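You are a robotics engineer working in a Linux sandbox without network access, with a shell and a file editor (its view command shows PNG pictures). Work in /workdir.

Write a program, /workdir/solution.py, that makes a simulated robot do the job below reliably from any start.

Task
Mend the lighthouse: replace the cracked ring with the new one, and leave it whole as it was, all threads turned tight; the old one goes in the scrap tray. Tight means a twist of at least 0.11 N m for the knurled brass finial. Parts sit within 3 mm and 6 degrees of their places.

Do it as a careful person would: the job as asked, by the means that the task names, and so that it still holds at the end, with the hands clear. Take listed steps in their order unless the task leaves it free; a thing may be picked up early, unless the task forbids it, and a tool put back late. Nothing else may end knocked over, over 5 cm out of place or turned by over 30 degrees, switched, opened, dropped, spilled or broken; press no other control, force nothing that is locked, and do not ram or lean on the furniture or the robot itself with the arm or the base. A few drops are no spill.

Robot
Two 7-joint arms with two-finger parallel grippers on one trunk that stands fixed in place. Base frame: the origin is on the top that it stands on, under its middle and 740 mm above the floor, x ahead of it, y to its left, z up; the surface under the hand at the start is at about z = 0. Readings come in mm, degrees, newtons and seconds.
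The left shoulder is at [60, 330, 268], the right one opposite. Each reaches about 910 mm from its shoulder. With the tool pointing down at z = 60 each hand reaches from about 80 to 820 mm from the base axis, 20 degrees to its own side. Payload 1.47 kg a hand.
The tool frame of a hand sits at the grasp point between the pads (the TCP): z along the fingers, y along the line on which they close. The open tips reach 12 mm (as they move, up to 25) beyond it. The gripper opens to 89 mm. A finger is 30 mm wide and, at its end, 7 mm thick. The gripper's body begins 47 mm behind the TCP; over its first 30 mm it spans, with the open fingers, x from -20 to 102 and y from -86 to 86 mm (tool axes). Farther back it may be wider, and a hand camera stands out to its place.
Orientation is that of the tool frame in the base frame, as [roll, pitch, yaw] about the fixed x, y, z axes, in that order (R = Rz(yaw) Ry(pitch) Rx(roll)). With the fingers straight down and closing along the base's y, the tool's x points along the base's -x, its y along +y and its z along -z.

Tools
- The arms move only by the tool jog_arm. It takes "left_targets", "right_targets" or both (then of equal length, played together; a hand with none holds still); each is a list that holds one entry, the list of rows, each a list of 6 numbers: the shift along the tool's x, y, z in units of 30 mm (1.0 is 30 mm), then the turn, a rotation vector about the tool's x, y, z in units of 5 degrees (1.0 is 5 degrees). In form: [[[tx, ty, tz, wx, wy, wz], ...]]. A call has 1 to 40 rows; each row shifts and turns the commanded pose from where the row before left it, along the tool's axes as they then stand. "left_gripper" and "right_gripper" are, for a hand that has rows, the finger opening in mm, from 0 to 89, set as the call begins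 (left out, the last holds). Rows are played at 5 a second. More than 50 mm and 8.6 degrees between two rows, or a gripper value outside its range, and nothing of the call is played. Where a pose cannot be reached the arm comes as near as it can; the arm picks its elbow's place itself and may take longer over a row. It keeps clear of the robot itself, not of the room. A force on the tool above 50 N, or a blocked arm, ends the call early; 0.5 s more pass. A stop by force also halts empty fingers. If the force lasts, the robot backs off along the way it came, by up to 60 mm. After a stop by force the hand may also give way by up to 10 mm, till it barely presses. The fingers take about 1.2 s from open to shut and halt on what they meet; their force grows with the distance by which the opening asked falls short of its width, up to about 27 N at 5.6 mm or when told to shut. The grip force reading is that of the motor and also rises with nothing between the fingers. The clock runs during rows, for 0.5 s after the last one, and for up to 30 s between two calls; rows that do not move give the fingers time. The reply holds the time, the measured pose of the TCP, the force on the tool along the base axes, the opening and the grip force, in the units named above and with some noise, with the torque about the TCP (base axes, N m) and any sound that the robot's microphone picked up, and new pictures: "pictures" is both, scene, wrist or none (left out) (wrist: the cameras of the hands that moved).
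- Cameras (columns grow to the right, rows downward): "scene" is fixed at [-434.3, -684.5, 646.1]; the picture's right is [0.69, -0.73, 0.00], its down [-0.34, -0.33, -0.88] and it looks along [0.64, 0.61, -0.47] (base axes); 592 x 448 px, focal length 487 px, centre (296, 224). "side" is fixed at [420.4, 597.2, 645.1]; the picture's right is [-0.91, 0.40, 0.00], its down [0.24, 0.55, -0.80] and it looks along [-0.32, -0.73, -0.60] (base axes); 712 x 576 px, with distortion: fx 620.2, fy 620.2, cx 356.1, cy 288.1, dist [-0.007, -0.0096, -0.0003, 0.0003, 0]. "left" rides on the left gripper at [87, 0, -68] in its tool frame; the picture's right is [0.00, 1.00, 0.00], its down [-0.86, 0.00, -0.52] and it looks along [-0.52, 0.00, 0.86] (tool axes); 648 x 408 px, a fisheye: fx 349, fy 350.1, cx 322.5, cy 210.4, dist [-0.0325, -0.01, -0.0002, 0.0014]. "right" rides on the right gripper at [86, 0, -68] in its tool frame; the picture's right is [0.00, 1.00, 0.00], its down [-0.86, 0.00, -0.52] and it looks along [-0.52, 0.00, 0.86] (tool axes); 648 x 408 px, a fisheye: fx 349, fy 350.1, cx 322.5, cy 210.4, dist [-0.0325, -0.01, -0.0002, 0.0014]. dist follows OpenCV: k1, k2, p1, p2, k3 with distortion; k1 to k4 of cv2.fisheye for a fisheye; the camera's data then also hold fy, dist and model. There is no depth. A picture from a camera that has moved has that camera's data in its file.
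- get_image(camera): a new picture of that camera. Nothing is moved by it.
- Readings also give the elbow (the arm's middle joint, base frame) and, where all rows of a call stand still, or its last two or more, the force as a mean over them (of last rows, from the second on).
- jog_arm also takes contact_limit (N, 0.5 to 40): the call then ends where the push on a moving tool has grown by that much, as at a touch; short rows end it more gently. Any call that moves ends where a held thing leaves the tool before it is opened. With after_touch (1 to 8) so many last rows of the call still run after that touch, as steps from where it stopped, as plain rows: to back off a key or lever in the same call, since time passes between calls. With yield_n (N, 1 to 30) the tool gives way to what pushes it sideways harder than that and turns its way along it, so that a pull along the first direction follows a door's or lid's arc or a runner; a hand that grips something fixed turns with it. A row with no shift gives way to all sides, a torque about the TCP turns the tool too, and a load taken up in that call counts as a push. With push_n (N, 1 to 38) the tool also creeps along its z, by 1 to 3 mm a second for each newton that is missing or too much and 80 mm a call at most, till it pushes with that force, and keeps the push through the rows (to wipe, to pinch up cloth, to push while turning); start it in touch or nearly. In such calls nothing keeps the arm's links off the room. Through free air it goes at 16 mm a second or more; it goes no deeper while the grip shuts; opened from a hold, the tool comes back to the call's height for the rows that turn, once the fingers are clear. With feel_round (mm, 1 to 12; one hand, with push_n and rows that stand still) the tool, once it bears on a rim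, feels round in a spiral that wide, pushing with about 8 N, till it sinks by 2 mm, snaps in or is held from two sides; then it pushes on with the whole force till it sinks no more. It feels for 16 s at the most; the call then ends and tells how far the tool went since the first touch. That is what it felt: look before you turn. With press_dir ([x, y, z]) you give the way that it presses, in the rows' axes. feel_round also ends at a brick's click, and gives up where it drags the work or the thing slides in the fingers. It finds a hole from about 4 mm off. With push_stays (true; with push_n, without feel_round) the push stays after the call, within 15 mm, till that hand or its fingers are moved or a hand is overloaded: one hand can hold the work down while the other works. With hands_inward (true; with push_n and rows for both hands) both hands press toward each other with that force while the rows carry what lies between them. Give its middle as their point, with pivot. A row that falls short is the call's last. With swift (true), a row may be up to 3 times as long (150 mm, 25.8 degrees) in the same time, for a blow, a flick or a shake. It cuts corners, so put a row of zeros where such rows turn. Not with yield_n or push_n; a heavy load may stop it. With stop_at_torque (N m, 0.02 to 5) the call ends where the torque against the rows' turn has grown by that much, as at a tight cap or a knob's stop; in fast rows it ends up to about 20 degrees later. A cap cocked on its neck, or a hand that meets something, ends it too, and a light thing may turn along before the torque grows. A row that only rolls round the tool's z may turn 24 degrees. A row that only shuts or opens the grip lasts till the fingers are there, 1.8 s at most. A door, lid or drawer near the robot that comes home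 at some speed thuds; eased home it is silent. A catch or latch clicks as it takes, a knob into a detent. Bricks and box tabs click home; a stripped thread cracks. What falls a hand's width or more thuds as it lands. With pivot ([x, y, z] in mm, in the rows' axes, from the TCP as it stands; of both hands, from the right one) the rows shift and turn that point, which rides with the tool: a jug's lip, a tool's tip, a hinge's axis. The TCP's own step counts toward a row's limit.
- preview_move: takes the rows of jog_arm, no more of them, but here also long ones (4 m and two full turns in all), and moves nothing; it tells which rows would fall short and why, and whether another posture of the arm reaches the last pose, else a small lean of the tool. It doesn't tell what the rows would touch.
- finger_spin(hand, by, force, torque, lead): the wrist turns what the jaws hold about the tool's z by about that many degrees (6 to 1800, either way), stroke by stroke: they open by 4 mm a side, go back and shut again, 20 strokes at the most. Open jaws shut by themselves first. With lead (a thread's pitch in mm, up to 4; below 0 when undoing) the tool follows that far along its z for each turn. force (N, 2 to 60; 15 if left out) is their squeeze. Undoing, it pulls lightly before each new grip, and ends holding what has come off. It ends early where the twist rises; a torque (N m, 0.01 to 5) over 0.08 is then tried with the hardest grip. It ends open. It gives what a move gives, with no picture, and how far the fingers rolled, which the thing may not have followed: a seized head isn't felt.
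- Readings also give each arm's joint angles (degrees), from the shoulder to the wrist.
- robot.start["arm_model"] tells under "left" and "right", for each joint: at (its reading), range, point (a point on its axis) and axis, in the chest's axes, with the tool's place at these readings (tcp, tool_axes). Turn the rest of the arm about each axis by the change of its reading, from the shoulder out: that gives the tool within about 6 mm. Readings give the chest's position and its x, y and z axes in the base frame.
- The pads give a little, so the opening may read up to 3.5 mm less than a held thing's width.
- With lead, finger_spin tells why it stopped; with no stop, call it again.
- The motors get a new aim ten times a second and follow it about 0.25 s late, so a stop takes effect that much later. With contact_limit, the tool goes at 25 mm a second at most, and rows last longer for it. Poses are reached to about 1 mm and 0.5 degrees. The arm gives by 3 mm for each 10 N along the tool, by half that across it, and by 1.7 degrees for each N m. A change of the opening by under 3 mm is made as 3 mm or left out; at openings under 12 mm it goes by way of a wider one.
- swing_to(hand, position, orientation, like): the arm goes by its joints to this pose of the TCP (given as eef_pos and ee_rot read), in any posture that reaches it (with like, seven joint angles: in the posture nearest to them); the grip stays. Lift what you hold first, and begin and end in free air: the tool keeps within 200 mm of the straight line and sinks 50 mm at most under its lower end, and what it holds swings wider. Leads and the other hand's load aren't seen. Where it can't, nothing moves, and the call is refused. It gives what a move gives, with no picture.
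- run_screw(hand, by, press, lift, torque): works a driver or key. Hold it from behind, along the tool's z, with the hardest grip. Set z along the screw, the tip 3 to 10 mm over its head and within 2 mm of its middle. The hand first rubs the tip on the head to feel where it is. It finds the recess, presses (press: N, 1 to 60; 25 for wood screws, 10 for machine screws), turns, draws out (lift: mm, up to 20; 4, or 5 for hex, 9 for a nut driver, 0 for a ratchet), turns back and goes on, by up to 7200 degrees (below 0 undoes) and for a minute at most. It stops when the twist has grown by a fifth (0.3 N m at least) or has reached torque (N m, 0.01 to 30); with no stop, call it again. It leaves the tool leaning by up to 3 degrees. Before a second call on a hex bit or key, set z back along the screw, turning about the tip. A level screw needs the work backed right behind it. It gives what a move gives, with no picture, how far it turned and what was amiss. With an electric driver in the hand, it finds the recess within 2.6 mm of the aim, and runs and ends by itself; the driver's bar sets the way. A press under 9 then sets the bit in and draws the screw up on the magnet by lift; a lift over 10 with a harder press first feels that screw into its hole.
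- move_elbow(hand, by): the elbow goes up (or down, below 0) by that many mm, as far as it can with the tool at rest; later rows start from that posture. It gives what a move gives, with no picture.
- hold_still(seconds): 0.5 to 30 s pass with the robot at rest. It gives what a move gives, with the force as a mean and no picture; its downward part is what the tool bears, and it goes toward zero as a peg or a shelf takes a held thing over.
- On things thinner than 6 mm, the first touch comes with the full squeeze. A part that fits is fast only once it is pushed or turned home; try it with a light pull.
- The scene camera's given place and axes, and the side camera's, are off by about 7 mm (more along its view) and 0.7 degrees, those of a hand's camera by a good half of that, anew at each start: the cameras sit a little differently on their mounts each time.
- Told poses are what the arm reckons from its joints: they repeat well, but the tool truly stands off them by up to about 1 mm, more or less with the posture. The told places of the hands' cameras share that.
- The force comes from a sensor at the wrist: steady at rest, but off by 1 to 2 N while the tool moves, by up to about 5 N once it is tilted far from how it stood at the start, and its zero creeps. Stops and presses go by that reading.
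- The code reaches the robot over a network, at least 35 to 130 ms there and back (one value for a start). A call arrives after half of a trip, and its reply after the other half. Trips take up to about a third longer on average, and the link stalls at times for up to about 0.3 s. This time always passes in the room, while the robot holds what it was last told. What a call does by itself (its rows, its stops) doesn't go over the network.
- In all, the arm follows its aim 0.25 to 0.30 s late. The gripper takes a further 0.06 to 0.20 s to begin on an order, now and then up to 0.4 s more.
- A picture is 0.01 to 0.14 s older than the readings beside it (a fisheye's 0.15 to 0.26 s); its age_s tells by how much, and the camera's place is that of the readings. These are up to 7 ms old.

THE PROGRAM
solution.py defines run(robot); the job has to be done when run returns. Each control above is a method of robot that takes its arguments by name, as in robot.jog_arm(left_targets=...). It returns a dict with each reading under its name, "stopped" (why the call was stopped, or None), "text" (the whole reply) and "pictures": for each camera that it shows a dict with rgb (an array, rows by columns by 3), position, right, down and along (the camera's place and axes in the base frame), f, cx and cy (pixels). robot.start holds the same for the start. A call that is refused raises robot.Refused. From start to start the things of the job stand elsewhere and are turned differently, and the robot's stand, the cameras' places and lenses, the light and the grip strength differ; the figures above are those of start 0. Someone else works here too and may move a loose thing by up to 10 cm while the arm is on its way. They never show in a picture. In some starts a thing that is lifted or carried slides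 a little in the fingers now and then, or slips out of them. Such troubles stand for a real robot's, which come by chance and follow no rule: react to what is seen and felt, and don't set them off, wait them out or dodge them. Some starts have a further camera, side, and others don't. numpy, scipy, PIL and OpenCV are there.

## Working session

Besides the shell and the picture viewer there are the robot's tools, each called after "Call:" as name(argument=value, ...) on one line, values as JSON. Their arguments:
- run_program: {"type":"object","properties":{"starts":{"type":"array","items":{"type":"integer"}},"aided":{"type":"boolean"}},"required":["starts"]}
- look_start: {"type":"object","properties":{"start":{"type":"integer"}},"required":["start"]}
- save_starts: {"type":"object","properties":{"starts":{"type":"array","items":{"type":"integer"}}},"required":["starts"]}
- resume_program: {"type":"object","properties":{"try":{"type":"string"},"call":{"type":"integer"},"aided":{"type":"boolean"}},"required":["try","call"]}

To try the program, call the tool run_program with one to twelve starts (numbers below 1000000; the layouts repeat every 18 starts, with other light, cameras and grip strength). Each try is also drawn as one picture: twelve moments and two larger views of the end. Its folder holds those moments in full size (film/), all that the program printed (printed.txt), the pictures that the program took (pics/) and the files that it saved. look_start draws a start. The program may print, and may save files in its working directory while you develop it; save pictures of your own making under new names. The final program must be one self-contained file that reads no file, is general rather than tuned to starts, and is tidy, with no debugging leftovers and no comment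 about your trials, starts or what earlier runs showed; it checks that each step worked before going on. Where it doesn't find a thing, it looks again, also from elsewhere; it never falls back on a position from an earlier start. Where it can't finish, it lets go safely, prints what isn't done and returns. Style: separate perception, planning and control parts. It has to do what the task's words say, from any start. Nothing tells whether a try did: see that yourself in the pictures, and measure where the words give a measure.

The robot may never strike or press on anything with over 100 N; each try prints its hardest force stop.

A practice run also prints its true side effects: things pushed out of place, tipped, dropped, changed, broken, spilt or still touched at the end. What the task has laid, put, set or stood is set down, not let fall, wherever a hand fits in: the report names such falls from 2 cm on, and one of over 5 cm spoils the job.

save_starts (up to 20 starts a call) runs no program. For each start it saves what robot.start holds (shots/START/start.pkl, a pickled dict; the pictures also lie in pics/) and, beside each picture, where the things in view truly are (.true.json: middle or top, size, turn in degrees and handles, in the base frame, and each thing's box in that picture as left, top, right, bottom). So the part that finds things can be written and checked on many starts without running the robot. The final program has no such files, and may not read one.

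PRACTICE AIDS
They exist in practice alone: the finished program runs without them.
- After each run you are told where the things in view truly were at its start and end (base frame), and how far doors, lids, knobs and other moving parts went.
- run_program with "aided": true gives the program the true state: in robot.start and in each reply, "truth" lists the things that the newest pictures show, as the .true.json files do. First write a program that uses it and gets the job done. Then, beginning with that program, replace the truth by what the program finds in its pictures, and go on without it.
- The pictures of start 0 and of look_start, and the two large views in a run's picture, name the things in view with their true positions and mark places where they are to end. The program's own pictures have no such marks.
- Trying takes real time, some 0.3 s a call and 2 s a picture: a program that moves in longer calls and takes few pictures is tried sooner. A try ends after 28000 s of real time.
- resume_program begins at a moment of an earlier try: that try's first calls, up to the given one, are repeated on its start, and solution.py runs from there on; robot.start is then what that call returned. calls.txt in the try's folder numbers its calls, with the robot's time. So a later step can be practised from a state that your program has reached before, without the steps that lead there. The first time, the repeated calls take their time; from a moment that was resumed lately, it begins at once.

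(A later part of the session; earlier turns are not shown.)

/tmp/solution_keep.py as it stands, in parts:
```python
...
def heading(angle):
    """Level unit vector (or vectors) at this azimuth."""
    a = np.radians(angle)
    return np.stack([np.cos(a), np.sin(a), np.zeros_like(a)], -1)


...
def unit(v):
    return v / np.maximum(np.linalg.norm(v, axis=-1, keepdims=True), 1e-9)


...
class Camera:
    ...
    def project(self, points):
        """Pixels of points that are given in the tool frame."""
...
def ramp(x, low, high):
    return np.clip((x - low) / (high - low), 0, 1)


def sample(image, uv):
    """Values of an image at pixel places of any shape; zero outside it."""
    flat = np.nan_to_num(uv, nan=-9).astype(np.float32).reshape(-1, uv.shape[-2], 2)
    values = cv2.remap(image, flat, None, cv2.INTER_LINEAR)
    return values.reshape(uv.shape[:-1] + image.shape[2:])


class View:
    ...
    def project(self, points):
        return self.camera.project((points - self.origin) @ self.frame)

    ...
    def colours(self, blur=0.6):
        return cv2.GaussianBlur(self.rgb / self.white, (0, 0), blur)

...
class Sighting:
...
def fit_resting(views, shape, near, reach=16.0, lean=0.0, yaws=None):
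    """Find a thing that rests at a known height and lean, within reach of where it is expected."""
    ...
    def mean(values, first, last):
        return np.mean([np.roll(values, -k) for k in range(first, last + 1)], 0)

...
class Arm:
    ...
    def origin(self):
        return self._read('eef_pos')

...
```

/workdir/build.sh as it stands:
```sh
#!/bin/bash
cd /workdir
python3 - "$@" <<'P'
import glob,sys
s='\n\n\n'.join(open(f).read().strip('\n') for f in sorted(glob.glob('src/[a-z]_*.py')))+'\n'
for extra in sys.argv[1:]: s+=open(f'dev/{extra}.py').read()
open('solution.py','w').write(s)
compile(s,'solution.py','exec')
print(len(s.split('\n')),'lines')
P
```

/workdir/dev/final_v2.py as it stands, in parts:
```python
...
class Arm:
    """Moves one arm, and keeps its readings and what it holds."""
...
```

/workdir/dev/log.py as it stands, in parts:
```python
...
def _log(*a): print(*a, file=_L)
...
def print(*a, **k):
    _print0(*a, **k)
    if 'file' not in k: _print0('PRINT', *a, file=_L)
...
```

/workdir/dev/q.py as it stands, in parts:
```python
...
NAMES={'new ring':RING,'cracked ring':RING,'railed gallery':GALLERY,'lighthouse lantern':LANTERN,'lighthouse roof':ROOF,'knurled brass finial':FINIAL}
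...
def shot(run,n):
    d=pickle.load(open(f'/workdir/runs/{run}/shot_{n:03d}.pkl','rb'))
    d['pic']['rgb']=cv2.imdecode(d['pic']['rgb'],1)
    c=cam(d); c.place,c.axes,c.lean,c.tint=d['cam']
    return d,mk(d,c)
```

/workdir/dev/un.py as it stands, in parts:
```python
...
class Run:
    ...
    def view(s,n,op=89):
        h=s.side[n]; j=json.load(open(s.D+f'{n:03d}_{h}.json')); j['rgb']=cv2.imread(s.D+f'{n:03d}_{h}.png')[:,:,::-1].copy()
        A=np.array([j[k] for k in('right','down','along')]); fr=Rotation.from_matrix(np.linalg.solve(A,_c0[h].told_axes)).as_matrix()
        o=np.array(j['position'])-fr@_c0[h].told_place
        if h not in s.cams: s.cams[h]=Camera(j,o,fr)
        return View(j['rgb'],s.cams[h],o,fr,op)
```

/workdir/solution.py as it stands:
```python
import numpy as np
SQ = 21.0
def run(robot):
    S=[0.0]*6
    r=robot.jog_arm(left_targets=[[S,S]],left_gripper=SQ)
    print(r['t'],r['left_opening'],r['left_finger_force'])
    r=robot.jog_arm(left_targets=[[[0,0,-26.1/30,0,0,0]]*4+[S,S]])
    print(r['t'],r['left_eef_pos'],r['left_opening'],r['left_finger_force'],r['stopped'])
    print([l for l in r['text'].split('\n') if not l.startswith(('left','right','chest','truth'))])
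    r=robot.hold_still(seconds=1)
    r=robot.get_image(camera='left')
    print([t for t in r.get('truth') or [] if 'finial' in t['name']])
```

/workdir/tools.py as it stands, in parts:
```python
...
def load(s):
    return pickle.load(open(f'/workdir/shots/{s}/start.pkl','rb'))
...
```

Call:
resume_program(try="040_start185", call=321, aided=true)

```text
start 185: the program ran to its end; ended at 574 s after 4 calls; force stops 0; side effects: mayak knob is still touched; picture: runs/047_start185/film.png
truly, at the start (base frame, mm): new ring middle [246.0, 26.0, 15.0], turned 131.0 degrees; railed gallery middle [190.0, -100.0, 92.0], turned -90.0 degrees; lighthouse lantern middle [190.0, -100.0, 103.0], turned -90.0 degrees; lighthouse roof middle [190.0, -100.0, 127.0], turned -90.0 degrees; knurled brass finial middle [190.0, -100.0, 148.0], turned -90.0 degrees; cracked ring middle [190.0, -100.0, 67.0], turned -90.0 degrees; mayak scrap top [206.0, 245.0, 4.0], turned -118.0 degrees; leaflet middle [467.0, -394.0, 133.0], turned -90.0 degrees; lighthouse rock middle [190.0, -100.0, 73.0], turned -90.0 degrees; scrap tray middle [206.0, 245.0, 13.0], turned -118.0 degrees
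truly, at the end (base frame, mm): new ring middle [189.0, -101.0, 67.0], turned 90.0 degrees; railed gallery middle [190.0, -101.0, 92.0], turned -90.0 degrees; lighthouse lantern middle [190.0, -101.0, 103.0], turned -90.0 degrees; lighthouse roof middle [191.0, -100.0, 127.0], turned -88.0 degrees; knurled brass finial middle [389.0, -19.0, 115.0], turned -149.0 degrees; cracked ring middle [206.0, 245.0, 19.0], turned -174.0 degrees; mayak scrap top [206.0, 245.0, 4.0], turned -118.0 degrees; lighthouse rock middle [190.0, -100.0, 73.0], turned -90.0 degrees; leaflet middle [467.0, -394.0, 133.0], turned -90.0 degrees; scrap tray middle [206.0, 245.0, 13.0], turned -118.0 degrees; glue bottle middle [595.0, 300.0, 60.0], turned -90.0 degrees
570.6 22.7 18.0
572.5 [389.0, -18.9, 132.4] 22.7 18.1 None
['t: 572.5']
[{'name': 'knurled brass finial', 'centre': [389.0, -19.0, 115.0], 'size': [23.0, 23.0, 22.0], 'yaw': -149.0, 'tilt': 0, 'foot_top_z': [104.0, 126.0]}]
```

```bash
cd /workdir && ./build.sh; sed -n 1,60p runs/044_start204/calls.txt | tr '\n' ';'; echo; ls runs/044_start204/film; ls runs/044_start204/pics | head -30
```

```text
1985 lines
1 0.2 s preview_move;2 6.0 s jog_arm;3 6.2 s preview_move;4 12.3 s jog_arm;5 13.4 s hold_still;6 13.5 s get_image;7 14.7 s hold_still;8 14.8 s get_image;9 15.5 s preview_move;10 17.6 s jog_arm;11 18.6 s move_elbow;12 19.7 s hold_still;13 19.8 s get_image;14 21.5 s preview_move;15 25.4 s jog_arm;16 26.5 s hold_still;17 26.6 s get_image;18 27.6 s preview_move;19 32.5 s jog_arm;20 33.5 s move_elbow;21 34.6 s hold_still;22 34.7 s get_image;23 36.0 s preview_move;24 38.7 s jog_arm;25 39.8 s hold_still;26 39.9 s get_image;27 41.2 s preview_move;28 44.3 s jog_arm;29 45.4 s hold_still;30 45.5 s get_image;31 46.3 s preview_move;32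 49.6 s jog_arm;33 50.6 s move_elbow;34 51.7 s hold_still;35 51.8 s get_image;36 53.3 s preview_move;37 54.5 s preview_move;38 55.3 s preview_move;39 56.0 s preview_move;40 57.9 s jog_arm;41 58.8 s move_elbow;42 59.9 s hold_still;43 60.0 s get_image;44 63.8 s jog_arm;45 64.8 s move_elbow;46 65.9 s hold_still;47 66.0 s get_image;48 72.3 s jog_arm;49 73.5 s hold_still;50 73.6 s get_image;51 80.3 s jog_arm;52 81.5 s hold_still;53 81.6 s get_image;54 86.0 s jog_arm;55 87.0 s move_elbow;56 88.1 s hold_still;57 88.2 s get_image;58 94.0 s jog_arm;59 95.2 s hold_still;60 95.3 s get_image;
00_0s.png
01_39s.png
02_80s.png
03_125s.png
04_182s.png
05_255s.png
06_398s.png
07_572s.png
08_745s.png
09_873s.png
10_1024s.png
11_1163s.png
000_left.json
000_left.png
000_right.json
000_right.png
000_scene.json
000_scene.png
000_side.json
000_side.png
008_left.json
008_left.png
010_right.json
010_right.png
016_left.json
016_left.png
021_left.json
021_left.png
027_left.json
027_left.png
032_left.json
032_left.png
037_left.json
037_left.png
043_left.json
043_left.png
052_left.json
052_left.png
057_left.json
057_left.png
061_left.json
061_left.png
```

View /workdir/runs/044_start204/film.png

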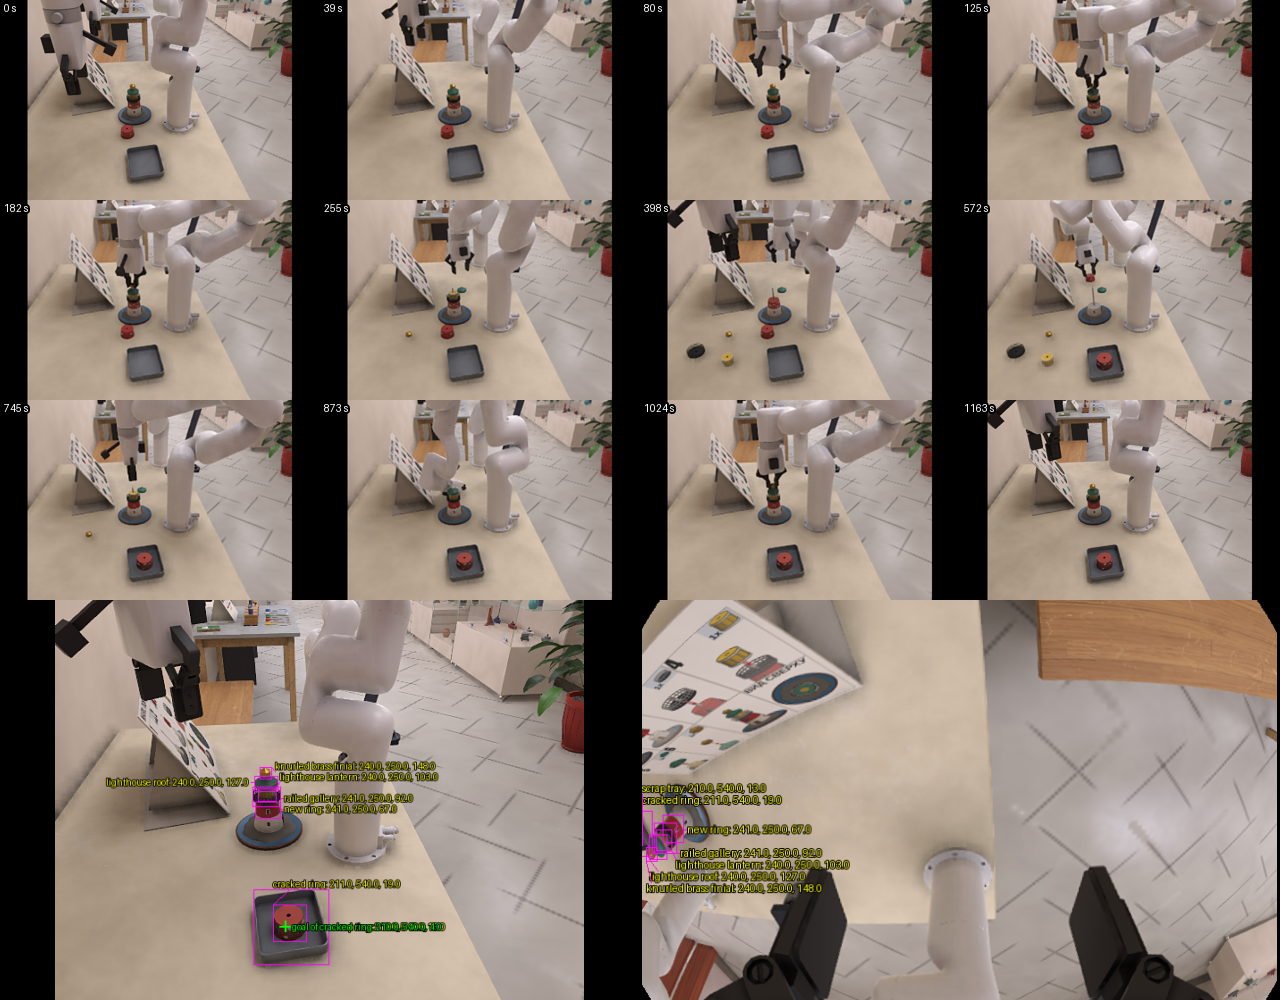

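```bash
cd /workdir && python3 - <<'P'
L=[l.split() for l in open('runs/044_start204/calls.txt')]
for i in range(1,len(L)-1):
    dt=float(L[i][1])-float(L[i-1][1])
    if L[i][3]=='hold_still' and dt>1.4 and L[i+1][3]=='jog_arm':
        print([ ' '.join(x) for x in L[i-5:i+5]])
P
```

```text
['192 376.6 s get_image', '193 382.1 s jog_arm', '194 383.3 s hold_still', '195 383.4 s get_image', '196 390.8 s jog_arm', '197 392.4 s hold_still', '198 395.0 s jog_arm', '199 398.0 s preview_move', '200 398.2 s preview_move', '201 403.2 s jog_arm']
```

```bash
cd /workdir && ./build.sh log
```

```text
2087 lines
```

Call:
run_program(starts=[204,206], aided=true)

```text
start 204: the program ran to its end; ended at 1015 s after 486 calls; force stops 0; side effects: none; picture: runs/048_start204/film.png
truly, at the start (base frame, mm): new ring middle [270.0, 378.0, 15.0], turned 126.0 degrees; railed gallery middle [240.0, 250.0, 92.0], turned -90.0 degrees; lighthouse lantern middle [240.0, 250.0, 103.0], turned -90.0 degrees; lighthouse roof middle [240.0, 250.0, 127.0], turned -90.0 degrees; knurled brass finial middle [240.0, 250.0, 148.0], turned -90.0 degrees; cracked ring middle [240.0, 250.0, 67.0], turned -90.0 degrees; mayak scrap top [210.0, 540.0, 4.0], turned -85.0 degrees; leaflet middle [467.0, -3.0, 133.0], turned -78.0 degrees; scrap tray middle [210.0, 540.0, 13.0], turned -85.0 degrees; lighthouse rock middle [240.0, 250.0, 73.0], turned -90.0 degrees; glue bottle middle [645.0, 650.0, 60.0], turned -90.0 degrees
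truly, at the end (base frame, mm): new ring middle [239.0, 251.0, 67.0], turned -179.0 degrees; railed gallery middle [239.0, 251.0, 92.0], turned -91.0 degrees; lighthouse lantern middle [238.0, 251.0, 103.0], turned -94.0 degrees; lighthouse roof middle [239.0, 251.0, 127.0], turned -91.0 degrees; knurled brass finial middle [239.0, 251.0, 148.0], turned -79.0 degrees; cracked ring middle [209.0, 540.0, 19.0], turned -140.0 degrees; mayak scrap top [210.0, 540.0, 4.0], turned -85.0 degrees; scrap tray middle [210.0, 540.0, 13.0], turned -85.0 degrees
The finial bore a twist of 0.15 N m.
The lighthouse is mended.
calls 486 pics 63 real 1180

start 206: the program ran to its end; ended at 863 s after 465 calls; force stops 0; side effects: none; picture: runs/048_start206/film.png
truly, at the start (base frame, mm): new ring middle [184.0, 237.0, 15.0], turned -43.0 degrees; railed gallery middle [240.0, 150.0, 92.0], turned -90.0 degrees; lighthouse lantern middle [240.0, 150.0, 103.0], turned -90.0 degrees; lighthouse roof middle [240.0, 150.0, 127.0], turned -90.0 degrees; knurled brass finial middle [240.0, 150.0, 148.0], turned -90.0 degrees; cracked ring middle [240.0, 150.0, 67.0], turned -90.0 degrees; mayak scrap top [175.0, 476.0, 4.0], turned -85.0 degrees; leaflet middle [534.0, -88.0, 133.0], turned -98.0 degrees; lighthouse rock middle [240.0, 150.0, 73.0], turned -90.0 degrees; glue bottle middle [645.0, 550.0, 60.0], turned -90.0 degrees; scrap tray middle [175.0, 476.0, 13.0], turned -85.0 degrees; paint pot middle [635.0, 650.0, 26.0], turned -60.0 degrees
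truly, at the end (base frame, mm): new ring middle [239.0, 151.0, 67.0], turned 0.0 degrees; railed gallery middle [240.0, 151.0, 92.0], turned -90.0 degrees; lighthouse lantern middle [240.0, 151.0, 103.0], turned -88.0 degrees; lighthouse roof middle [239.0, 150.0, 127.0], turned -91.0 degrees; knurled brass finial middle [240.0, 150.0, 148.0], turned 111.0 degrees; cracked ring middle [174.0, 475.0, 19.0], turned -7.0 degrees; mayak scrap top [175.0, 476.0, 4.0], turned -85.0 degrees; leaflet middle [534.0, -88.0, 133.0], turned -98.0 degrees
The finial bore a twist of 0.15 N m.
The lighthouse is mended.
calls 465 pics 62 real 977
```

```bash
cd /workdir && cat dev/final_v2.py dev/log.py > solution.py && cat >> solution.py <<'P'
_go0 = Arm.go
class _End(BaseException): pass
def _go(self, stances, opening=None):
    if self.robot.n > 203: raise _End()
    if self.robot.n > 185: _log('   go', [(s.point.round().tolist(), round(s.az), round(s.tilt)) for s in stances])
    return _go0(self, stances, opening)
Arm.go = _go
_run1 = run
def run(robot):
    try: _run1(robot)
    except _End: pass
P
python3 -c "compile(open('/workdir/solution.py').read(),'s','exec')"
```

```text
(no output)
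```

Call:
run_program(starts=[204], aided=true)

```text
start 204: the program ran to its end; ended at 418 s after 206 calls; force stops 0; side effects: none; picture: runs/049_start204/film.png
truly, at the start (base frame, mm): new ring middle [270.0, 378.0, 15.0], turned 126.0 degrees; railed gallery middle [240.0, 250.0, 92.0], turned -90.0 degrees; lighthouse lantern middle [240.0, 250.0, 103.0], turned -90.0 degrees; lighthouse roof middle [240.0, 250.0, 127.0], turned -90.0 degrees; knurled brass finial middle [240.0, 250.0, 148.0], turned -90.0 degrees; cracked ring middle [240.0, 250.0, 67.0], turned -90.0 degrees; mayak scrap top [210.0, 540.0, 4.0], turned -85.0 degrees; leaflet middle [467.0, -3.0, 133.0], turned -78.0 degrees; scrap tray middle [210.0, 540.0, 13.0], turned -85.0 degrees; lighthouse rock middle [240.0, 250.0, 73.0], turned -90.0 degrees; glue bottle middle [645.0, 650.0, 60.0], turned -90.0 degrees
truly, at the end (base frame, mm): new ring middle [270.0, 378.0, 15.0], turned 126.0 degrees; railed gallery middle [520.0, 450.0, 10.0], turned -83.0 degrees; lighthouse lantern middle [400.0, 510.0, 14.0], turned -69.0 degrees; lighthouse roof middle [199.0, 31.0, 10.0], turned -175.0 degrees; knurled brass finial middle [420.0, 371.0, 11.0], turned -146.0 degrees; cracked ring middle [209.0, 541.0, 19.0], turned 29.0 degrees; mayak scrap top [210.0, 540.0, 4.0], turned -85.0 degrees; scrap tray middle [210.0, 540.0, 13.0], turned -85.0 degrees; lighthouse rock middle [240.0, 250.0, 73.0], turned -90.0 degrees
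Trying again: the roof has left the fingers.
calls 206 pics 30 real 400
```

```bash
cd /workdir && ./build.sh && R=$(ls runs | tail -1) && awk '$1 ~ /^[0-9]+$/ {n=$1} n>=178' runs/$R/log.txt | cut -c1-330
```

```text
1985 lines
178 352.3 l go [338.3, 526.5, 399.7] [-180.0, 0.2, 34.5] F [0.3, 0.0, -0.2] T -0.02 op 73.6 0.0 J [-5, -27, -21, 112, -9, 93, 9] E [-91, 11] 
179 353.6 l lift_elbow<rest<make_way_for<can_do [338.5, 526.3, 399.5] [-180.0, 0.2, 34.5] F [0.3, 0.0, 0.1] T 0.0 op 73.6 0.1 J [-26, -24, -6, 112, -2, 92, 2] E [-69, -27] 
   plan best<lookout<close_views<read_windows 55 1.5s ['r [240. 250.] roll -40 tilt 0 sw 0.0 c 3.5+0.0'] 2.0
181 360.4 r go [298.8, 288.0, 186.0] [179.9, 0.0, 32.8] F [-0.6, 0.3, 0.1] T -0.01 op 88.8 0.0 J [55, 44, 23, 62, -16, 75, 43] E [117, 209] 
PIC 27 look<close_views<read_windows<fetch
   fit blue [238.4 248.3   0. ] 0.56 moved 2.2 err [-1.6 -1.7  0. ] tilt 0 yaw -90.0
   windows 89.71871240094671 0.52 0.25
   windows 89.71871240094671 0.52 0.25
185 370.5 r go [398.3, -360.0, 398.3] [-179.8, -0.2, -5.1] F [-0.7, 0.5, 0.1] T -0.01 op 88.8 0.2 J [4, -25, -7, 113, -2, 91, 3] E [-78, -12] 
   plan pick<fetch<bring 709 2.0s ['l [238. 248.] roll -140 tilt -30 sw 0.0 c 1.8+3.0', 'l [210. 542.] roll 80 tilt -30 sw 0.0 c 0.9+0.0'] 0.5
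   go [([338.0, 526.0, 400.0], 34, 0), ([247.0, 251.0, 345.0], -165, -30), ([247.0, 251.0, 200.0], -165, -30)]
188 378.3 l go [248.1, 249.7, 199.7] [-179.8, -29.8, -164.5] F [-0.1, 0.3, 0.0] T 0.02 op 73.6 0.1 J [39, -32, -28, 148, 1, 86, -145] E [-76, 95] 
PIC 28 look<take<fetch<bring
   fit blue [239.9 249.8   0. ] 0.97 moved 2.1 err [-0.1 -0.2  0. ] tilt 0 yaw -90.0
   onrod red [240.6 249.2  52.3] 0.88 err [-0.4  0.2  0.3] tilt 0 yaw -90.0
   go [([248.0, 252.0, 200.0], -165, -30)]
191 381.0 l go [247.9, 252.0, 199.8] [180.0, -30.3, -164.4] F [0.3, 0.4, -0.1] T 0.03 op 73.6 0.0 J [39, -32, -28, 148, 1, 86, -146] E [-74, 95] 
192 386.9 l feel<go_in [248.4, 251.8, 80.2] [-179.9, -29.9, -165.0] F [0.1, 0.3, -0.1] T 0.03 op 73.6 0.1 J [42, -16, -34, 158, 4, 62, -156] E [-9, 49] 
   go [([248.0, 252.0, 82.0], -165, -30)]
193 388.1 l go [248.4, 252.0, 82.2] [-179.9, -29.9, -164.5] F [0.2, 0.3, -0.4] T 0.02 op 73.6 0.1 J [42, -16, -33, 158, 4, 62, -155] E [-12, 51] 
194 390.4 l set_fingers<shut_on<take [248.4, 252.1, 82.2] [180.0, -29.9, -164.4] F [0.2, 0.2, -0.4] T 0.03 op 51.6 27.6 J [42, -16, -33, 158, 4, 62, -155] E [-12, 49] 
195 391.5 l wait<relieve<come_out<take [248.4, 252.1, 82.2] [180.0, -29.9, -164.4] F [0.0, 0.3, 0.0] T 0.02 op 51.6 27.3 J [42, -16, -33, 158, 4, 62, -155] E [-12, 49] 
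196 397.3 l feel<slide [248.6, 252.4, 198.4] [180.0, -29.9, -164.4] F [0.1, 0.2, -1.3] T 0.02 op 51.6 27.2 J [39, -32, -27, 148, 1, 86, -146] E [-76, 94] 
   plan best<put<deliver<bring 22 1.4s ['l [210. 542.] roll -100 tilt -30 sw 0.0 c 1.0+5.8'] 0
   go [([249.0, 252.0, 200.0], -164, -30), ([167.0, 586.0, 200.0], -45, -30), ([167.0, 586.0, 125.0], -45, -30)]
198 404.1 l go [167.4, 585.8, 124.3] [179.9, -30.0, -45.4] F [0.5, 0.1, -0.7] T -0.03 op 51.6 27.1 J [-15, -35, -68, 150, -7, 61, -115] E [-160, 5] 
PIC 29 look<set_down<deliver<bring
   held red [-8.   0.2 30.6] -29.9 score 0.89 change [-0.6  0.2  0. ] err [0.2 0.  0.1] tilt 0 yaw 29.0
   fit grey [209.4 540.2   0. ] 0.81 moved 2.1 err [-0.6  0.2  0. ] tilt None yaw -85.0
   go [([167.0, 584.0, 126.0], -45, -30)]
201 406.8 l go [167.2, 583.7, 125.6] [179.9, -30.0, -45.4] F [0.4, 0.1, -0.8] T -0.03 op 51.6 27.1 J [-16, -35, -67, 151, -8, 61, -115] E [-161, 3] 
202 411.9 l feel<go_in [203.0, 545.6, 41.9] [179.8, -30.0, -45.0] F [0.4, 0.2, -0.8] T -0.04 op 51.6 27.6 J [1, -27, -83, 161, -4, 39, -118] E [-129, 55] 
203 414.1 l feel<set_down [203.0, 546.8, 34.2] [179.9, -30.0, -45.0] F [0.4, 0.7, 0.3] T -0.04 op 51.6 27.9 J [5, -26, -87, 161, -3, 37, -119] E [-124, 64] stopped in row 8 (left hand): the force on the tool changed by as much
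204 415.3 l wait<relieve<set_down<deliver [203.0, 546.7, 34.2] [179.9, -30.0, -45.0] F [0.2, 0.6, 0.4] T -0.03 op 51.6 27.5 J [5, -26, -87, 161, -3, 37, -119] E [-124, 64] 
205 416.5 l relieve<set_down<deliver [203.0, 546.7, 34.2] [179.9, -30.0, -45.0] F [0.4, 0.5, 0.4] T -0.03 op 51.6 27.5 J [5, -26, -87, 161, -3, 37, -119] E [-124, 64] 
206 418.0 l set_fingers<let_go<set_down [203.0, 546.8, 34.1] [179.9, -30.0, -45.0] F [0.3, 0.3, 0.3] T -0.03 op 62.8 0.1 J [5, -26, -87, 161, -3, 37, -119] E [-124, 64] 
PRINT calls 206 pics 30 real 400
```

```bash
cd /workdir && cat > solution.py <<'P'
def run(robot):
    print(robot.start['text'][:1200])
    robot.get_image(camera='side'); robot.get_image(camera='scene')
P
```

```text
(no output)
```

Call:
resume_program(try="044_start204", call=196)

```text
start 204: the program ran to its end; ended at 391 s after 2 calls; force stops 0; side effects: none; picture: runs/050_start204/film.png
truly, at the start (base frame, mm): new ring middle [270.0, 378.0, 15.0], turned 126.0 degrees; railed gallery middle [240.0, 250.0, 92.0], turned -90.0 degrees; lighthouse lantern middle [240.0, 250.0, 103.0], turned -90.0 degrees; lighthouse roof middle [240.0, 250.0, 127.0], turned -90.0 degrees; knurled brass finial middle [240.0, 250.0, 148.0], turned -90.0 degrees; cracked ring middle [240.0, 250.0, 67.0], turned -90.0 degrees; mayak scrap top [210.0, 540.0, 4.0], turned -85.0 degrees; leaflet middle [467.0, -3.0, 133.0], turned -78.0 degrees; scrap tray middle [210.0, 540.0, 13.0], turned -85.0 degrees; lighthouse rock middle [240.0, 250.0, 73.0], turned -90.0 degrees; glue bottle middle [645.0, 650.0, 60.0], turned -90.0 degrees
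truly, at the end (base frame, mm): new ring middle [270.0, 378.0, 15.0], turned 126.0 degrees; railed gallery middle [521.0, 450.0, 10.0], turned -83.0 degrees; lighthouse lantern middle [400.0, 510.0, 14.0], turned -68.0 degrees; lighthouse roof middle [200.0, 30.0, 10.0], turned -161.0 degrees; knurled brass finial middle [420.0, 370.0, 11.0], turned -146.0 degrees; cracked ring middle [240.0, 250.0, 67.0], turned -90.0 degrees; mayak scrap top [210.0, 540.0, 4.0], turned -85.0 degrees; lighthouse rock middle [240.0, 250.0, 73.0], turned -90.0 degrees; leaflet middle [467.0, -3.0, 133.0], turned -78.0 degrees; scrap tray middle [210.0, 540.0, 13.0], turned -85.0 degrees
t: 390.8
left_eef_pos: [339.7, 525.0, 400.5]
left_ee_rot: [-179.6, 0.1, 34.9]
left_contact_force: [0.5, 0.2, 0.2]
left_ft_torque: [-0.03, 0.08, 0.0]
left_opening: 73.6
left_finger_force: 0.0
left_joint angles: [-12.8, -25.7, -15.6, 112.1, -7.1, 93.0, 7.6]
left_elbow: [-22.9, 325.9, 554.0]
right_eef_pos: [213.4, 163.6, 199.5]
right_ee_rot: [180.0, 0.3, 143.0]
right_contact_force: [0.0, 0.2, 0.2]
right_ft_torque: [-0.03, 0.0, -0.01]
right_opening: 88.8
right_finger_force: 0.1
right_joint angles: [51.7, 11.2, 22.7, 109.0, -5.3, 60.9, -66.4]
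right_elbow: [108.9, -236.1, 546.0]
right hand out of reach, approached as far as the arm can: row 33 (row 33: the arm would meet the other arm; short by 16.0 mm and 0.0 degrees)
right joints allow a turn about the tool's z of: [240.0, -110.0]
chest position: [0.0, 0.0, 267.9]
chest axes: [[1.0, 0.0, 0.0], [0.0, 1.0, 0.0], [0.0, 0.0, 1.0]]
```

```bash
cd /workdir && ./build.sh && R=$(ls runs | tail -1) && ls runs/$R/pics | tail; for n in $(ls runs/044_start204/pics/*_right.json | sed -n '1,9p'); do python3 -c "
import json,sys; j=json.load(open('$n')); print('$n'[-14:], [round(x) for x in j['position']], [round(x,2) for x in j['along']])"; done
```

```text
1985 lines
235_side.json
235_side.png
236_scene.json
236_scene.png
000_right.json [304, 31, 390] [0.52, -0.0, -0.86]
010_right.json [485, -367, 468] [-0.51, 0.05, -0.86]
210_right.json [372, 336, 252] [-0.43, -0.28, -0.86]
225_right.json [265, 331, 381] [-0.15, -0.49, -0.86]
229_right.json [395, 351, 269] [-0.43, -0.28, -0.86]
232_right.json [309, 197, 268] [-0.41, 0.32, -0.85]
246_right.json [266, 332, 378] [-0.15, -0.5, -0.85]
249_right.json [396, 350, 269] [-0.43, -0.28, -0.86]
252_right.json [325, 254, 269] [-0.51, -0.02, -0.86]
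```

```bash
cd /workdir && cat dev/q.py | head -60; cat > dev/q60.py <<'P'
exec(open('/workdir/dev/q.py').read())
import pickle,glob
tiles=[]
for run in ('048_start204','048_start206'):
    row=[]
    for f in sorted(glob.glob(f'/workdir/runs/{run}/shot_*.pkl')):
        d=pickle.load(open(f,'rb'))
        if not d['tag'].startswith('look<take'): continue
        v=shot(run,int(f[-7:-4]))
        v=v[0] if isinstance(v,tuple) else v
        for name in ('railed gallery','lighthouse lantern','lighthouse roof'):
            t=[t for t in d['truth'] if t['name']==name]
            if not t: continue
            c=np.array(t[0]['centre'])
            top=max([u['centre'][2] for u in d['truth'] if 'centre' in u and 'rock' not in u['name'] and gap(u['centre'],c)<5])
            if gap(c,v.origin)<8 and c[2]>=top-0.1 and v.origin[2]-c[2]>50:
                u,w=np.int32(v.project(c))
                im=np.pad(v.rgb,((100,100),(100,100),(0,0)))[w+30:w+170,u+30:u+170]
                row.append(cv2.resize(im,(210,210),interpolation=cv2.INTER_CUBIC))
    tiles.append(np.hstack((row+[np.zeros((210,210,3),np.uint8)]*6)[:6]))
cv2.imwrite('/workdir/v/q60.png',np.vstack(tiles)[:,:,::-1])
P
python3 dev/q60.py
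```

```text
import sys,time; sys.path.insert(0,'/workdir')
import glob
for f in sorted(glob.glob('/workdir/src/[a-c]_*.py')): exec(open(f).read())
from tools import shots, truth, sheet, load
np.set_printoptions(suppress=True,precision=2,linewidth=200)
def cam(d): return Camera(d['pic'],*d['pose'])
def mk(d,c=None): return View(d['pic']['rgb'],c or cam(d),*d['pose'],d['opening'])
def tru(d): return {t['name']:t for t in d['truth']}
NAMES={'new ring':RING,'cracked ring':RING,'railed gallery':GALLERY,'lighthouse lantern':LANTERN,'lighthouse roof':ROOF,'knurled brass finial':FINIAL}
def draw(v,shape,o,f,img=None,k=3):
    if img is None: img=cv2.resize(v.rgb,None,fx=k,fy=k,interpolation=cv2.INTER_CUBIC)
    t=outline(v,shape,o,f,True)
    for p in v.project(o+t.points@f.T): cv2.circle(img,tuple(np.int32(np.round((p+.5)*k-.5))),1,(255,0,255),-1)
    return img
def crop(v,img,P,w=110,k=3):
    x,y=np.int32(v.project(P)); img=cv2.copyMakeBorder(img,w*k,w*k,w*k,w*k,0)
    return img[y*k:(y+2*w)*k,x*k:(x+2*w)*k]
def paint(v):
    out=np.zeros(v.rgb.shape,np.float32)
    for c,col in dict(red=(255,0,0),yellow=(255,255,0),green=(0,255,0),blue=(0,80,255),dark=(200,0,255),grey=(0,160,160)).items(): out+=v.mask(c)[...,None]*col
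    out+=v.table()[...,None]*[150,150,130]
    out+=(1-v.clear)[...,None]*[60,30,30]
    return np.uint8(np.clip(out,0,255))
import pickle
def shot(run,n):
    d=pickle.load(open(f'/workdir/runs/{run}/shot_{n:03d}.pkl','rb'))
    d['pic']['rgb']=cv2.imdecode(d['pic']['rgb'],1)
    c=cam(d); c.place,c.axes,c.lean,c.tint=d['cam']
    return d,mk(d,c)Traceback (most recent call last):
  File "/workdir/dev/q60.py", line 16, in <module>
    if gap(c,v.origin)<8 and c[2]>=top-0.1 and v.origin[2]-c[2]>50:
             ^^^^^^^^
AttributeError: 'dict' object has no attribute 'origin'
```

```bash
cd /workdir && sed -i 's/v=v\[0\] if/v=v[1] if/' dev/q60.py && python3 dev/q60.py
```

```text
(no output)
```

View /workdir/v/q60.png

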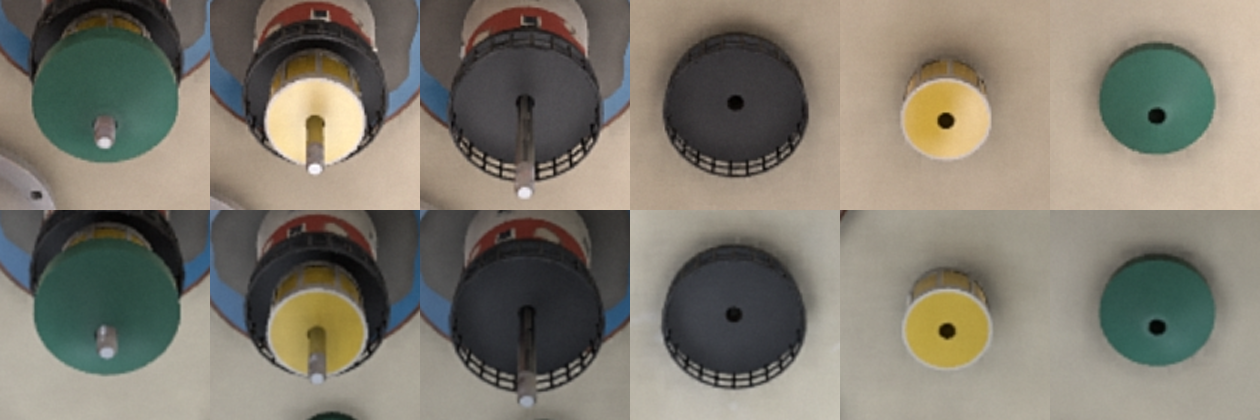

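```bash
cd /workdir && cat > dev/q61.py <<'P'
exec(open('/workdir/dev/q.py').read())
out=[]
for run in sorted(glob.glob('/workdir/runs/0[2-4]*')):
    run=run.split('/')[-1]
    for f in sorted(glob.glob(f'/workdir/runs/{run}/shot_*.pkl')):
        try: d=pickle.load(open(f,'rb'))
        except Exception: continue
        if not d['tag'].startswith(('look<take','look<thread_on')) or len(d.get('cam',()))!=4 or d.get('part'): continue
        o=d['pose'][0]
        for name in ('railed gallery','lighthouse lantern'):
            t=[t for t in d['truth'] if t['name']==name]
            if not t or t[0].get('tilt',0)>5: continue
            c=np.array(t[0]['centre'])
            top=max([u['centre'][2] for u in d['truth'] if 'centre' in u and 'rock' not in u['name'] and gap(u['centre'],c)<5])
            if gap(c,o)<25 and c[2]>=top-0.1 and o[2]-c[2]>50:
                out.append((run,int(f[-7:-4]),name,c,t[0]['yaw'],d['tag']))
pickle.dump(out,open('/workdir/dev/bars.pkl','wb')); print(len(out))
P
python3 dev/q61.py
cat > dev/q62.py <<'P'
exec(open('/workdir/dev/q.py').read())
from multiprocessing import Pool
def wave(view, place, n, radius, heights, side, lo=0.3, hi=0.9):
    angle = np.arange(360.0)
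    uv = view.project(place + radius * heading(angle) + np.array(heights)[:, None, None] * UP)
    facing = side * heading(angle) @ unit(at(view.position - place, 0))
    weight = ramp(facing, lo, hi) * (sample(view.clear, uv).min(0) > 0.99)
    blue = np.log(sample(view.colours(), uv)[..., 2] + 0.04).mean(0)
    blue -= weight @ blue / (weight.sum()+1e-9)
    return weight * blue @ np.exp(1j * n * np.radians(angle)) / max(weight.sum(),30)
CFG={'railed gallery':[(20,r,h,-1) for r in (27.4,28.1) for h in ((11,12,16,17),(14,15,16,17,18),(16,17))],
     'lighthouse lantern':[(8,r,h,1) for r in (17.0,17.5) for h in (range(8,25,2),range(14,25,2),range(12,22,2))]}
def one(e):
    run,n,name,c,yaw,tag=e
    d,v=shot(run,n); k=NAMES[name]; p=c-[0,0,k.shape.height/2]
    onrod=p[2]>20
    if onrod: p=at(fit_resting([v],SEA,at(p,0)).place,k.seat)
    else: p=fit_resting([v],k.shape,at(p,0)).place
    return [wave(v,p,*cfg)*np.exp(-1j*cfg[0]*np.radians(yaw)) for cfg in CFG[name]]
E=pickle.load(open('/workdir/dev/bars.pkl','rb'))
with Pool(6) as P: W=P.map(one,E)
pickle.dump(W,open('/workdir/dev/barsW.pkl','wb'))
for name in CFG:
  for i,cfg in enumerate(CFG[name]):
    for onrod in (1,0):
        w=np.array([x[i] for x,e in zip(W,E) if e[2]==name and (e[3][2]>40)==onrod])
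        m=np.angle(np.sum(w/abs(w+1e-9))); err=np.degrees(np.angle(w*np.exp(-1j*m)))/cfg[0]
        print(name[-7:],cfg[1:3],'rod' if onrod else 'tab',len(w),f'mean {np.degrees(m)/cfg[0]:.1f} |err| 50/90/98/max',np.percentile(abs(err),[50,90,98,100]).round(1),'amp 0/5/50',np.percentile(abs(w),[0,5,50]).round(3)*100)
P
python3 dev/q62.py
```

```text
592
gallery (27.4, (11, 12, 16, 17)) rod 194 mean -4.8 |err| 50/90/98/max [3.  7.7 8.6 9. ] amp 0/5/50 [0.3 1.4 4. ]
gallery (27.4, (11, 12, 16, 17)) tab 98 mean -4.1 |err| 50/90/98/max [2.2 7.8 8.5 8.8] amp 0/5/50 [0.1 0.5 1.4]
gallery (27.4, (14, 15, 16, 17, 18)) rod 194 mean -4.5 |err| 50/90/98/max [2.6 7.9 8.7 8.9] amp 0/5/50 [0.2 1.3 4.1]
gallery (27.4, (14, 15, 16, 17, 18)) tab 98 mean -4.1 |err| 50/90/98/max [2.7 7.5 8.8 9. ] amp 0/5/50 [0.1 0.3 1.1]
gallery (27.4, (16, 17)) rod 194 mean -4.5 |err| 50/90/98/max [2.5 7.9 8.7 8.9] amp 0/5/50 [0.5 1.6 4.4]
gallery (27.4, (16, 17)) tab 98 mean -4.1 |err| 50/90/98/max [2.4 7.8 8.5 9. ] amp 0/5/50 [0.2 0.7 1.7]
gallery (28.1, (11, 12, 16, 17)) rod 194 mean -4.6 |err| 50/90/98/max [2.7 7.7 8.4 8.9] amp 0/5/50 [0.2 1.2 4.2]
gallery (28.1, (11, 12, 16, 17)) tab 98 mean -4.5 |err| 50/90/98/max [2.  7.7 8.9 9. ] amp 0/5/50 [0.2 0.5 1.3]
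gallery (28.1, (14, 15, 16, 17, 18)) rod 194 mean -4.5 |err| 50/90/98/max [2.4 7.8 8.6 8.9] amp 0/5/50 [0.3 1.6 4.6]
gallery (28.1, (14, 15, 16, 17, 18)) tab 98 mean -4.2 |err| 50/90/98/max [2.2 7.9 8.8 8.9] amp 0/5/50 [0.2 0.8 1.8]
gallery (28.1, (16, 17)) rod 194 mean -4.6 |err| 50/90/98/max [2.4 7.8 8.7 8.8] amp 0/5/50 [0.4 1.7 4.6]
gallery (28.1, (16, 17)) tab 98 mean -4.5 |err| 50/90/98/max [2.1 7.6 8.7 8.8] amp 0/5/50 [0.3 0.7 2. ]
lantern (17.0, range(8, 25, 2)) rod 199 mean 0.0 |err| 50/90/98/max [0.7 2.4 2.9 5.2] amp 0/5/50 [ 6.9  8.4 10.7]
lantern (17.0, range(8, 25, 2)) tab 101 mean -0.3 |err| 50/90/98/max [0.9 2.5 3.4 6.5] amp 0/5/50 [1.  2.2 3.9]
lantern (17.0, range(14, 25, 2)) rod 199 mean -0.0 |err| 50/90/98/max [0.8 2.2 3.2 4.6] amp 0/5/50 [3.9 5.9 8.7]
lantern (17.0, range(14, 25, 2)) tab 101 mean -0.6 |err| 50/90/98/max [1.1 2.9 5.8 8.4] amp 0/5/50 [1.2 1.5 2.9]
lantern (17.0, range(12, 22, 2)) rod 199 mean 0.0 |err| 50/90/98/max [0.6 2.1 2.8 5. ] amp 0/5/50 [ 7.6  9.9 13.2]
lantern (17.0, range(12, 22, 2)) tab 101 mean -0.4 |err| 50/90/98/max [0.8 2.2 2.9 6.2] amp 0/5/50 [1.3 2.6 4.7]
lantern (17.5, range(8, 25, 2)) rod 199 mean -0.1 |err| 50/90/98/max [0.8 2.5 3.1 5.4] amp 0/5/50 [ 7.6  9.  11.4]
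lantern (17.5, range(8, 25, 2)) tab 101 mean -0.4 |err| 50/90/98/max [0.9 2.2 3.4 4.4] amp 0/5/50 [0.7 2.5 4.1]
lantern (17.5, range(14, 25, 2)) rod 199 mean -0.1 |err| 50/90/98/max [0.7 2.3 3.2 4.9] amp 0/5/50 [ 5.5  7.7 10.7]
lantern (17.5, range(14, 25, 2)) tab 101 mean -0.6 |err| 50/90/98/max [0.9 2.5 4.3 7.7] amp 0/5/50 [0.9 1.8 3.7]
lantern (17.5, range(12, 22, 2)) rod 199 mean -0.1 |err| 50/90/98/max [0.7 2.2 2.8 5.1] amp 0/5/50 [ 9.5 11.8 14.7]
lantern (17.5, range(12, 22, 2)) tab 101 mean -0.3 |err| 50/90/98/max [0.7 2.1 2.8 3.9] amp 0/5/50 [0.8 2.9 5.1]
```

```bash
cd /workdir && python3 - <<'P'
s=open('dev/q62.py').read()
a=s.index("CFG={"); b=s.index("def one")
s=s[:a]+"CFG={'railed gallery':[(n,28.1,(11,12,16,17),-1) for n in (16,18,20,22,24,26,28,30,32)]}\n"+s[b:]
s=s.replace("E=pickle.load(open('/workdir/dev/bars.pkl','rb'))","E=[e for e in pickle.load(open('/workdir/dev/bars.pkl','rb')) if e[2] in CFG]").replace("cfg[1:3]","cfg[0:3]")
open('dev/q63.py','w').write(s)
P
python3 dev/q63.py
```

```text
gallery (16, 28.1, (11, 12, 16, 17)) rod 194 mean -10.1 |err| 50/90/98/max [ 5.3  7.9 10.3 11.2] amp 0/5/50 [0.4 1.  3.6]
gallery (16, 28.1, (11, 12, 16, 17)) tab 98 mean -1.0 |err| 50/90/98/max [ 5.5 10.3 10.8 11.2] amp 0/5/50 [0.2 0.3 0.9]
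gallery (18, 28.1, (11, 12, 16, 17)) rod 194 mean -8.3 |err| 50/90/98/max [2.9 6.3 9.3 9.6] amp 0/5/50 [0.3 1.6 4.3]
gallery (18, 28.1, (11, 12, 16, 17)) tab 98 mean -8.5 |err| 50/90/98/max [3.  6.2 9.1 9.8] amp 0/5/50 [0.1 0.3 1.4]
gallery (20, 28.1, (11, 12, 16, 17)) rod 194 mean -4.6 |err| 50/90/98/max [2.7 7.7 8.4 8.9] amp 0/5/50 [0.2 1.2 4.2]
gallery (20, 28.1, (11, 12, 16, 17)) tab 98 mean -4.5 |err| 50/90/98/max [2.  7.7 8.9 9. ] amp 0/5/50 [0.2 0.5 1.3]
gallery (22, 28.1, (11, 12, 16, 17)) rod 194 mean 6.7 |err| 50/90/98/max [1.3 4.9 7.2 7.9] amp 0/5/50 [2.1 3.4 6. ]
gallery (22, 28.1, (11, 12, 16, 17)) tab 98 mean 6.4 |err| 50/90/98/max [1.2 5.  6.7 7.4] amp 0/5/50 [4.3 5.6 7.7]
gallery (24, 28.1, (11, 12, 16, 17)) rod 194 mean 7.4 |err| 50/90/98/max [0.4 1.3 2.1 2.7] amp 0/5/50 [ 8.1  9.4 12.2]
gallery (24, 28.1, (11, 12, 16, 17)) tab 98 mean 7.4 |err| 50/90/98/max [0.3 0.6 1.2 1.4] amp 0/5/50 [ 8.3 10.2 13.6]
gallery (26, 28.1, (11, 12, 16, 17)) rod 194 mean -6.0 |err| 50/90/98/max [1.9 4.4 6.3 6.7] amp 0/5/50 [0.7 1.6 3.7]
gallery (26, 28.1, (11, 12, 16, 17)) tab 98 mean -5.6 |err| 50/90/98/max [1.1 4.5 5.9 6.3] amp 0/5/50 [3.7 4.  5.6]
gallery (28, 28.1, (11, 12, 16, 17)) rod 194 mean 3.0 |err| 50/90/98/max [1.7 5.6 6.  6.4] amp 0/5/50 [0.4 1.8 4.1]
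gallery (28, 28.1, (11, 12, 16, 17)) tab 98 mean 2.4 |err| 50/90/98/max [1.7 5.7 6.3 6.4] amp 0/5/50 [0.2 0.9 1.8]
gallery (30, 28.1, (11, 12, 16, 17)) rod 194 mean 4.9 |err| 50/90/98/max [1.7 4.3 5.4 5.9] amp 0/5/50 [0.1 1.  2.5]
gallery (30, 28.1, (11, 12, 16, 17)) tab 98 mean 4.0 |err| 50/90/98/max [1.9 4.6 5.7 5.9] amp 0/5/50 [0.1 0.3 0.8]
gallery (32, 28.1, (11, 12, 16, 17)) rod 194 mean 5.3 |err| 50/90/98/max [2.1 4.5 5.3 5.6] amp 0/5/50 [0.3 0.7 1.8]
gallery (32, 28.1, (11, 12, 16, 17)) tab 98 mean 5.0 |err| 50/90/98/max [2.6 5.  5.4 5.5] amp 0/5/50 [0.  0.2 0.6]
```

```bash
cd /workdir && cat > dev/q64.py <<'P'
import glob,pickle
for run in sorted(glob.glob('/workdir/runs/0[2-4]*')):
    seq={}
    for f in sorted(glob.glob(run+'/shot_*.pkl')):
        try: d=pickle.load(open(f,'rb'))
        except Exception: continue
        for t in d['truth']:
            if t['name'] in('railed gallery','lighthouse lantern') and t['centre'][2]<40 or t['name'] in seq and t['centre'][2]<110 and not d.get('part'):
                if d.get('part'): continue
                v=int(round(t.get('tilt',0)/30)*30)
                s=seq.setdefault(t['name'],[])
                if not s or s[-1][0]!=v: s.append((v,int(f[-7:-4])))
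    for n,s in seq.items():
        if any(v for v,_ in s): print(run[-13:],n,s)
P
python3 dev/q64.py; grep -l "lantern has left\|gallery has left" runs/*/printed.txt; cat dev/drop.py
```

```text
/033_start148 lighthouse lantern [(0, 19), (90, 38)]
/034_start148 lighthouse lantern [(0, 19), (90, 38), (180, 55)]
/035_start148 lighthouse lantern [(0, 19), (90, 42), (0, 52)]
/035_start160 lighthouse lantern [(0, 20), (90, 39), (180, 52)]
runs/023_start1/printed.txt
runs/033_start145/printed.txt
runs/033_start147/printed.txt
runs/033_start148/printed.txt
runs/033_start149/printed.txt
runs/033_start151/printed.txt
runs/034_start148/printed.txt
runs/034_start151/printed.txt
runs/034_start153/printed.txt
runs/034_start155/printed.txt
runs/034_start157/printed.txt
runs/035_start148/printed.txt
runs/035_start151/printed.txt
runs/035_start160/printed.txt
runs/035_start161/printed.txt
runs/035_start163/printed.txt

# ---------------- dev: let parts fall on purpose, to exercise the recovery ----------------
import os, re
_START = int(re.search(r'start(\d+)', os.getcwd()).group(1))
_PLANS = [
    {('finial', 'table'): (-45, 90), ('lantern', 'rod'): (-58, 70)},
    {('lantern', 'table'): (-60, 70), ('new ring', 'rod'): (25, 80)},
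    {('roof', 'table'): (-60, 90), ('finial', 'rod'): (-45, 90)},
    {('gallery', 'table'): (-60, 80), ('cracked ring', 'tray'): (25, 90)},
]
_DROPS = dict(_PLANS[_START % len(_PLANS)])
_deliver0 = Job.deliver
def _deliver(self, arm, where):
    key = (arm.part.name, where)
    if key in _DROPS:
        tilt, z = _DROPS.pop(key)
        visit = self.planner.park(arm, arm.part, True)
        self.travel(visit)
        s = arm.stance
        for az in sorted(arm.bearing(s.point) + np.arange(-140, 141, 20), key=lambda a: abs(a - s.az)):
            goal = Stance(at(visit.place, z), az, tilt); pts = goal.point + hand_points(89) @ goal.frame.T
            mid = replace(goal, point=at(visit.place, 200))
            if min(b.distance(pts).min() for b in self.scene.blocks()) > 25 and read_plan(self.scene.room(), pts).min() > 20 and arm.reaches([s.at_height(200), mid, goal]):
                arm.go([s.at_height(200), mid, goal]); break
        print('DROP', key, arm.stance.tilt)
        arm.way_out = arm.stance.at_height(200)
        try: arm.set_fingers(85)
        finally: arm.wait(2)
    return _deliver0(self, arm, where)
Job.deliver = _deliver
```

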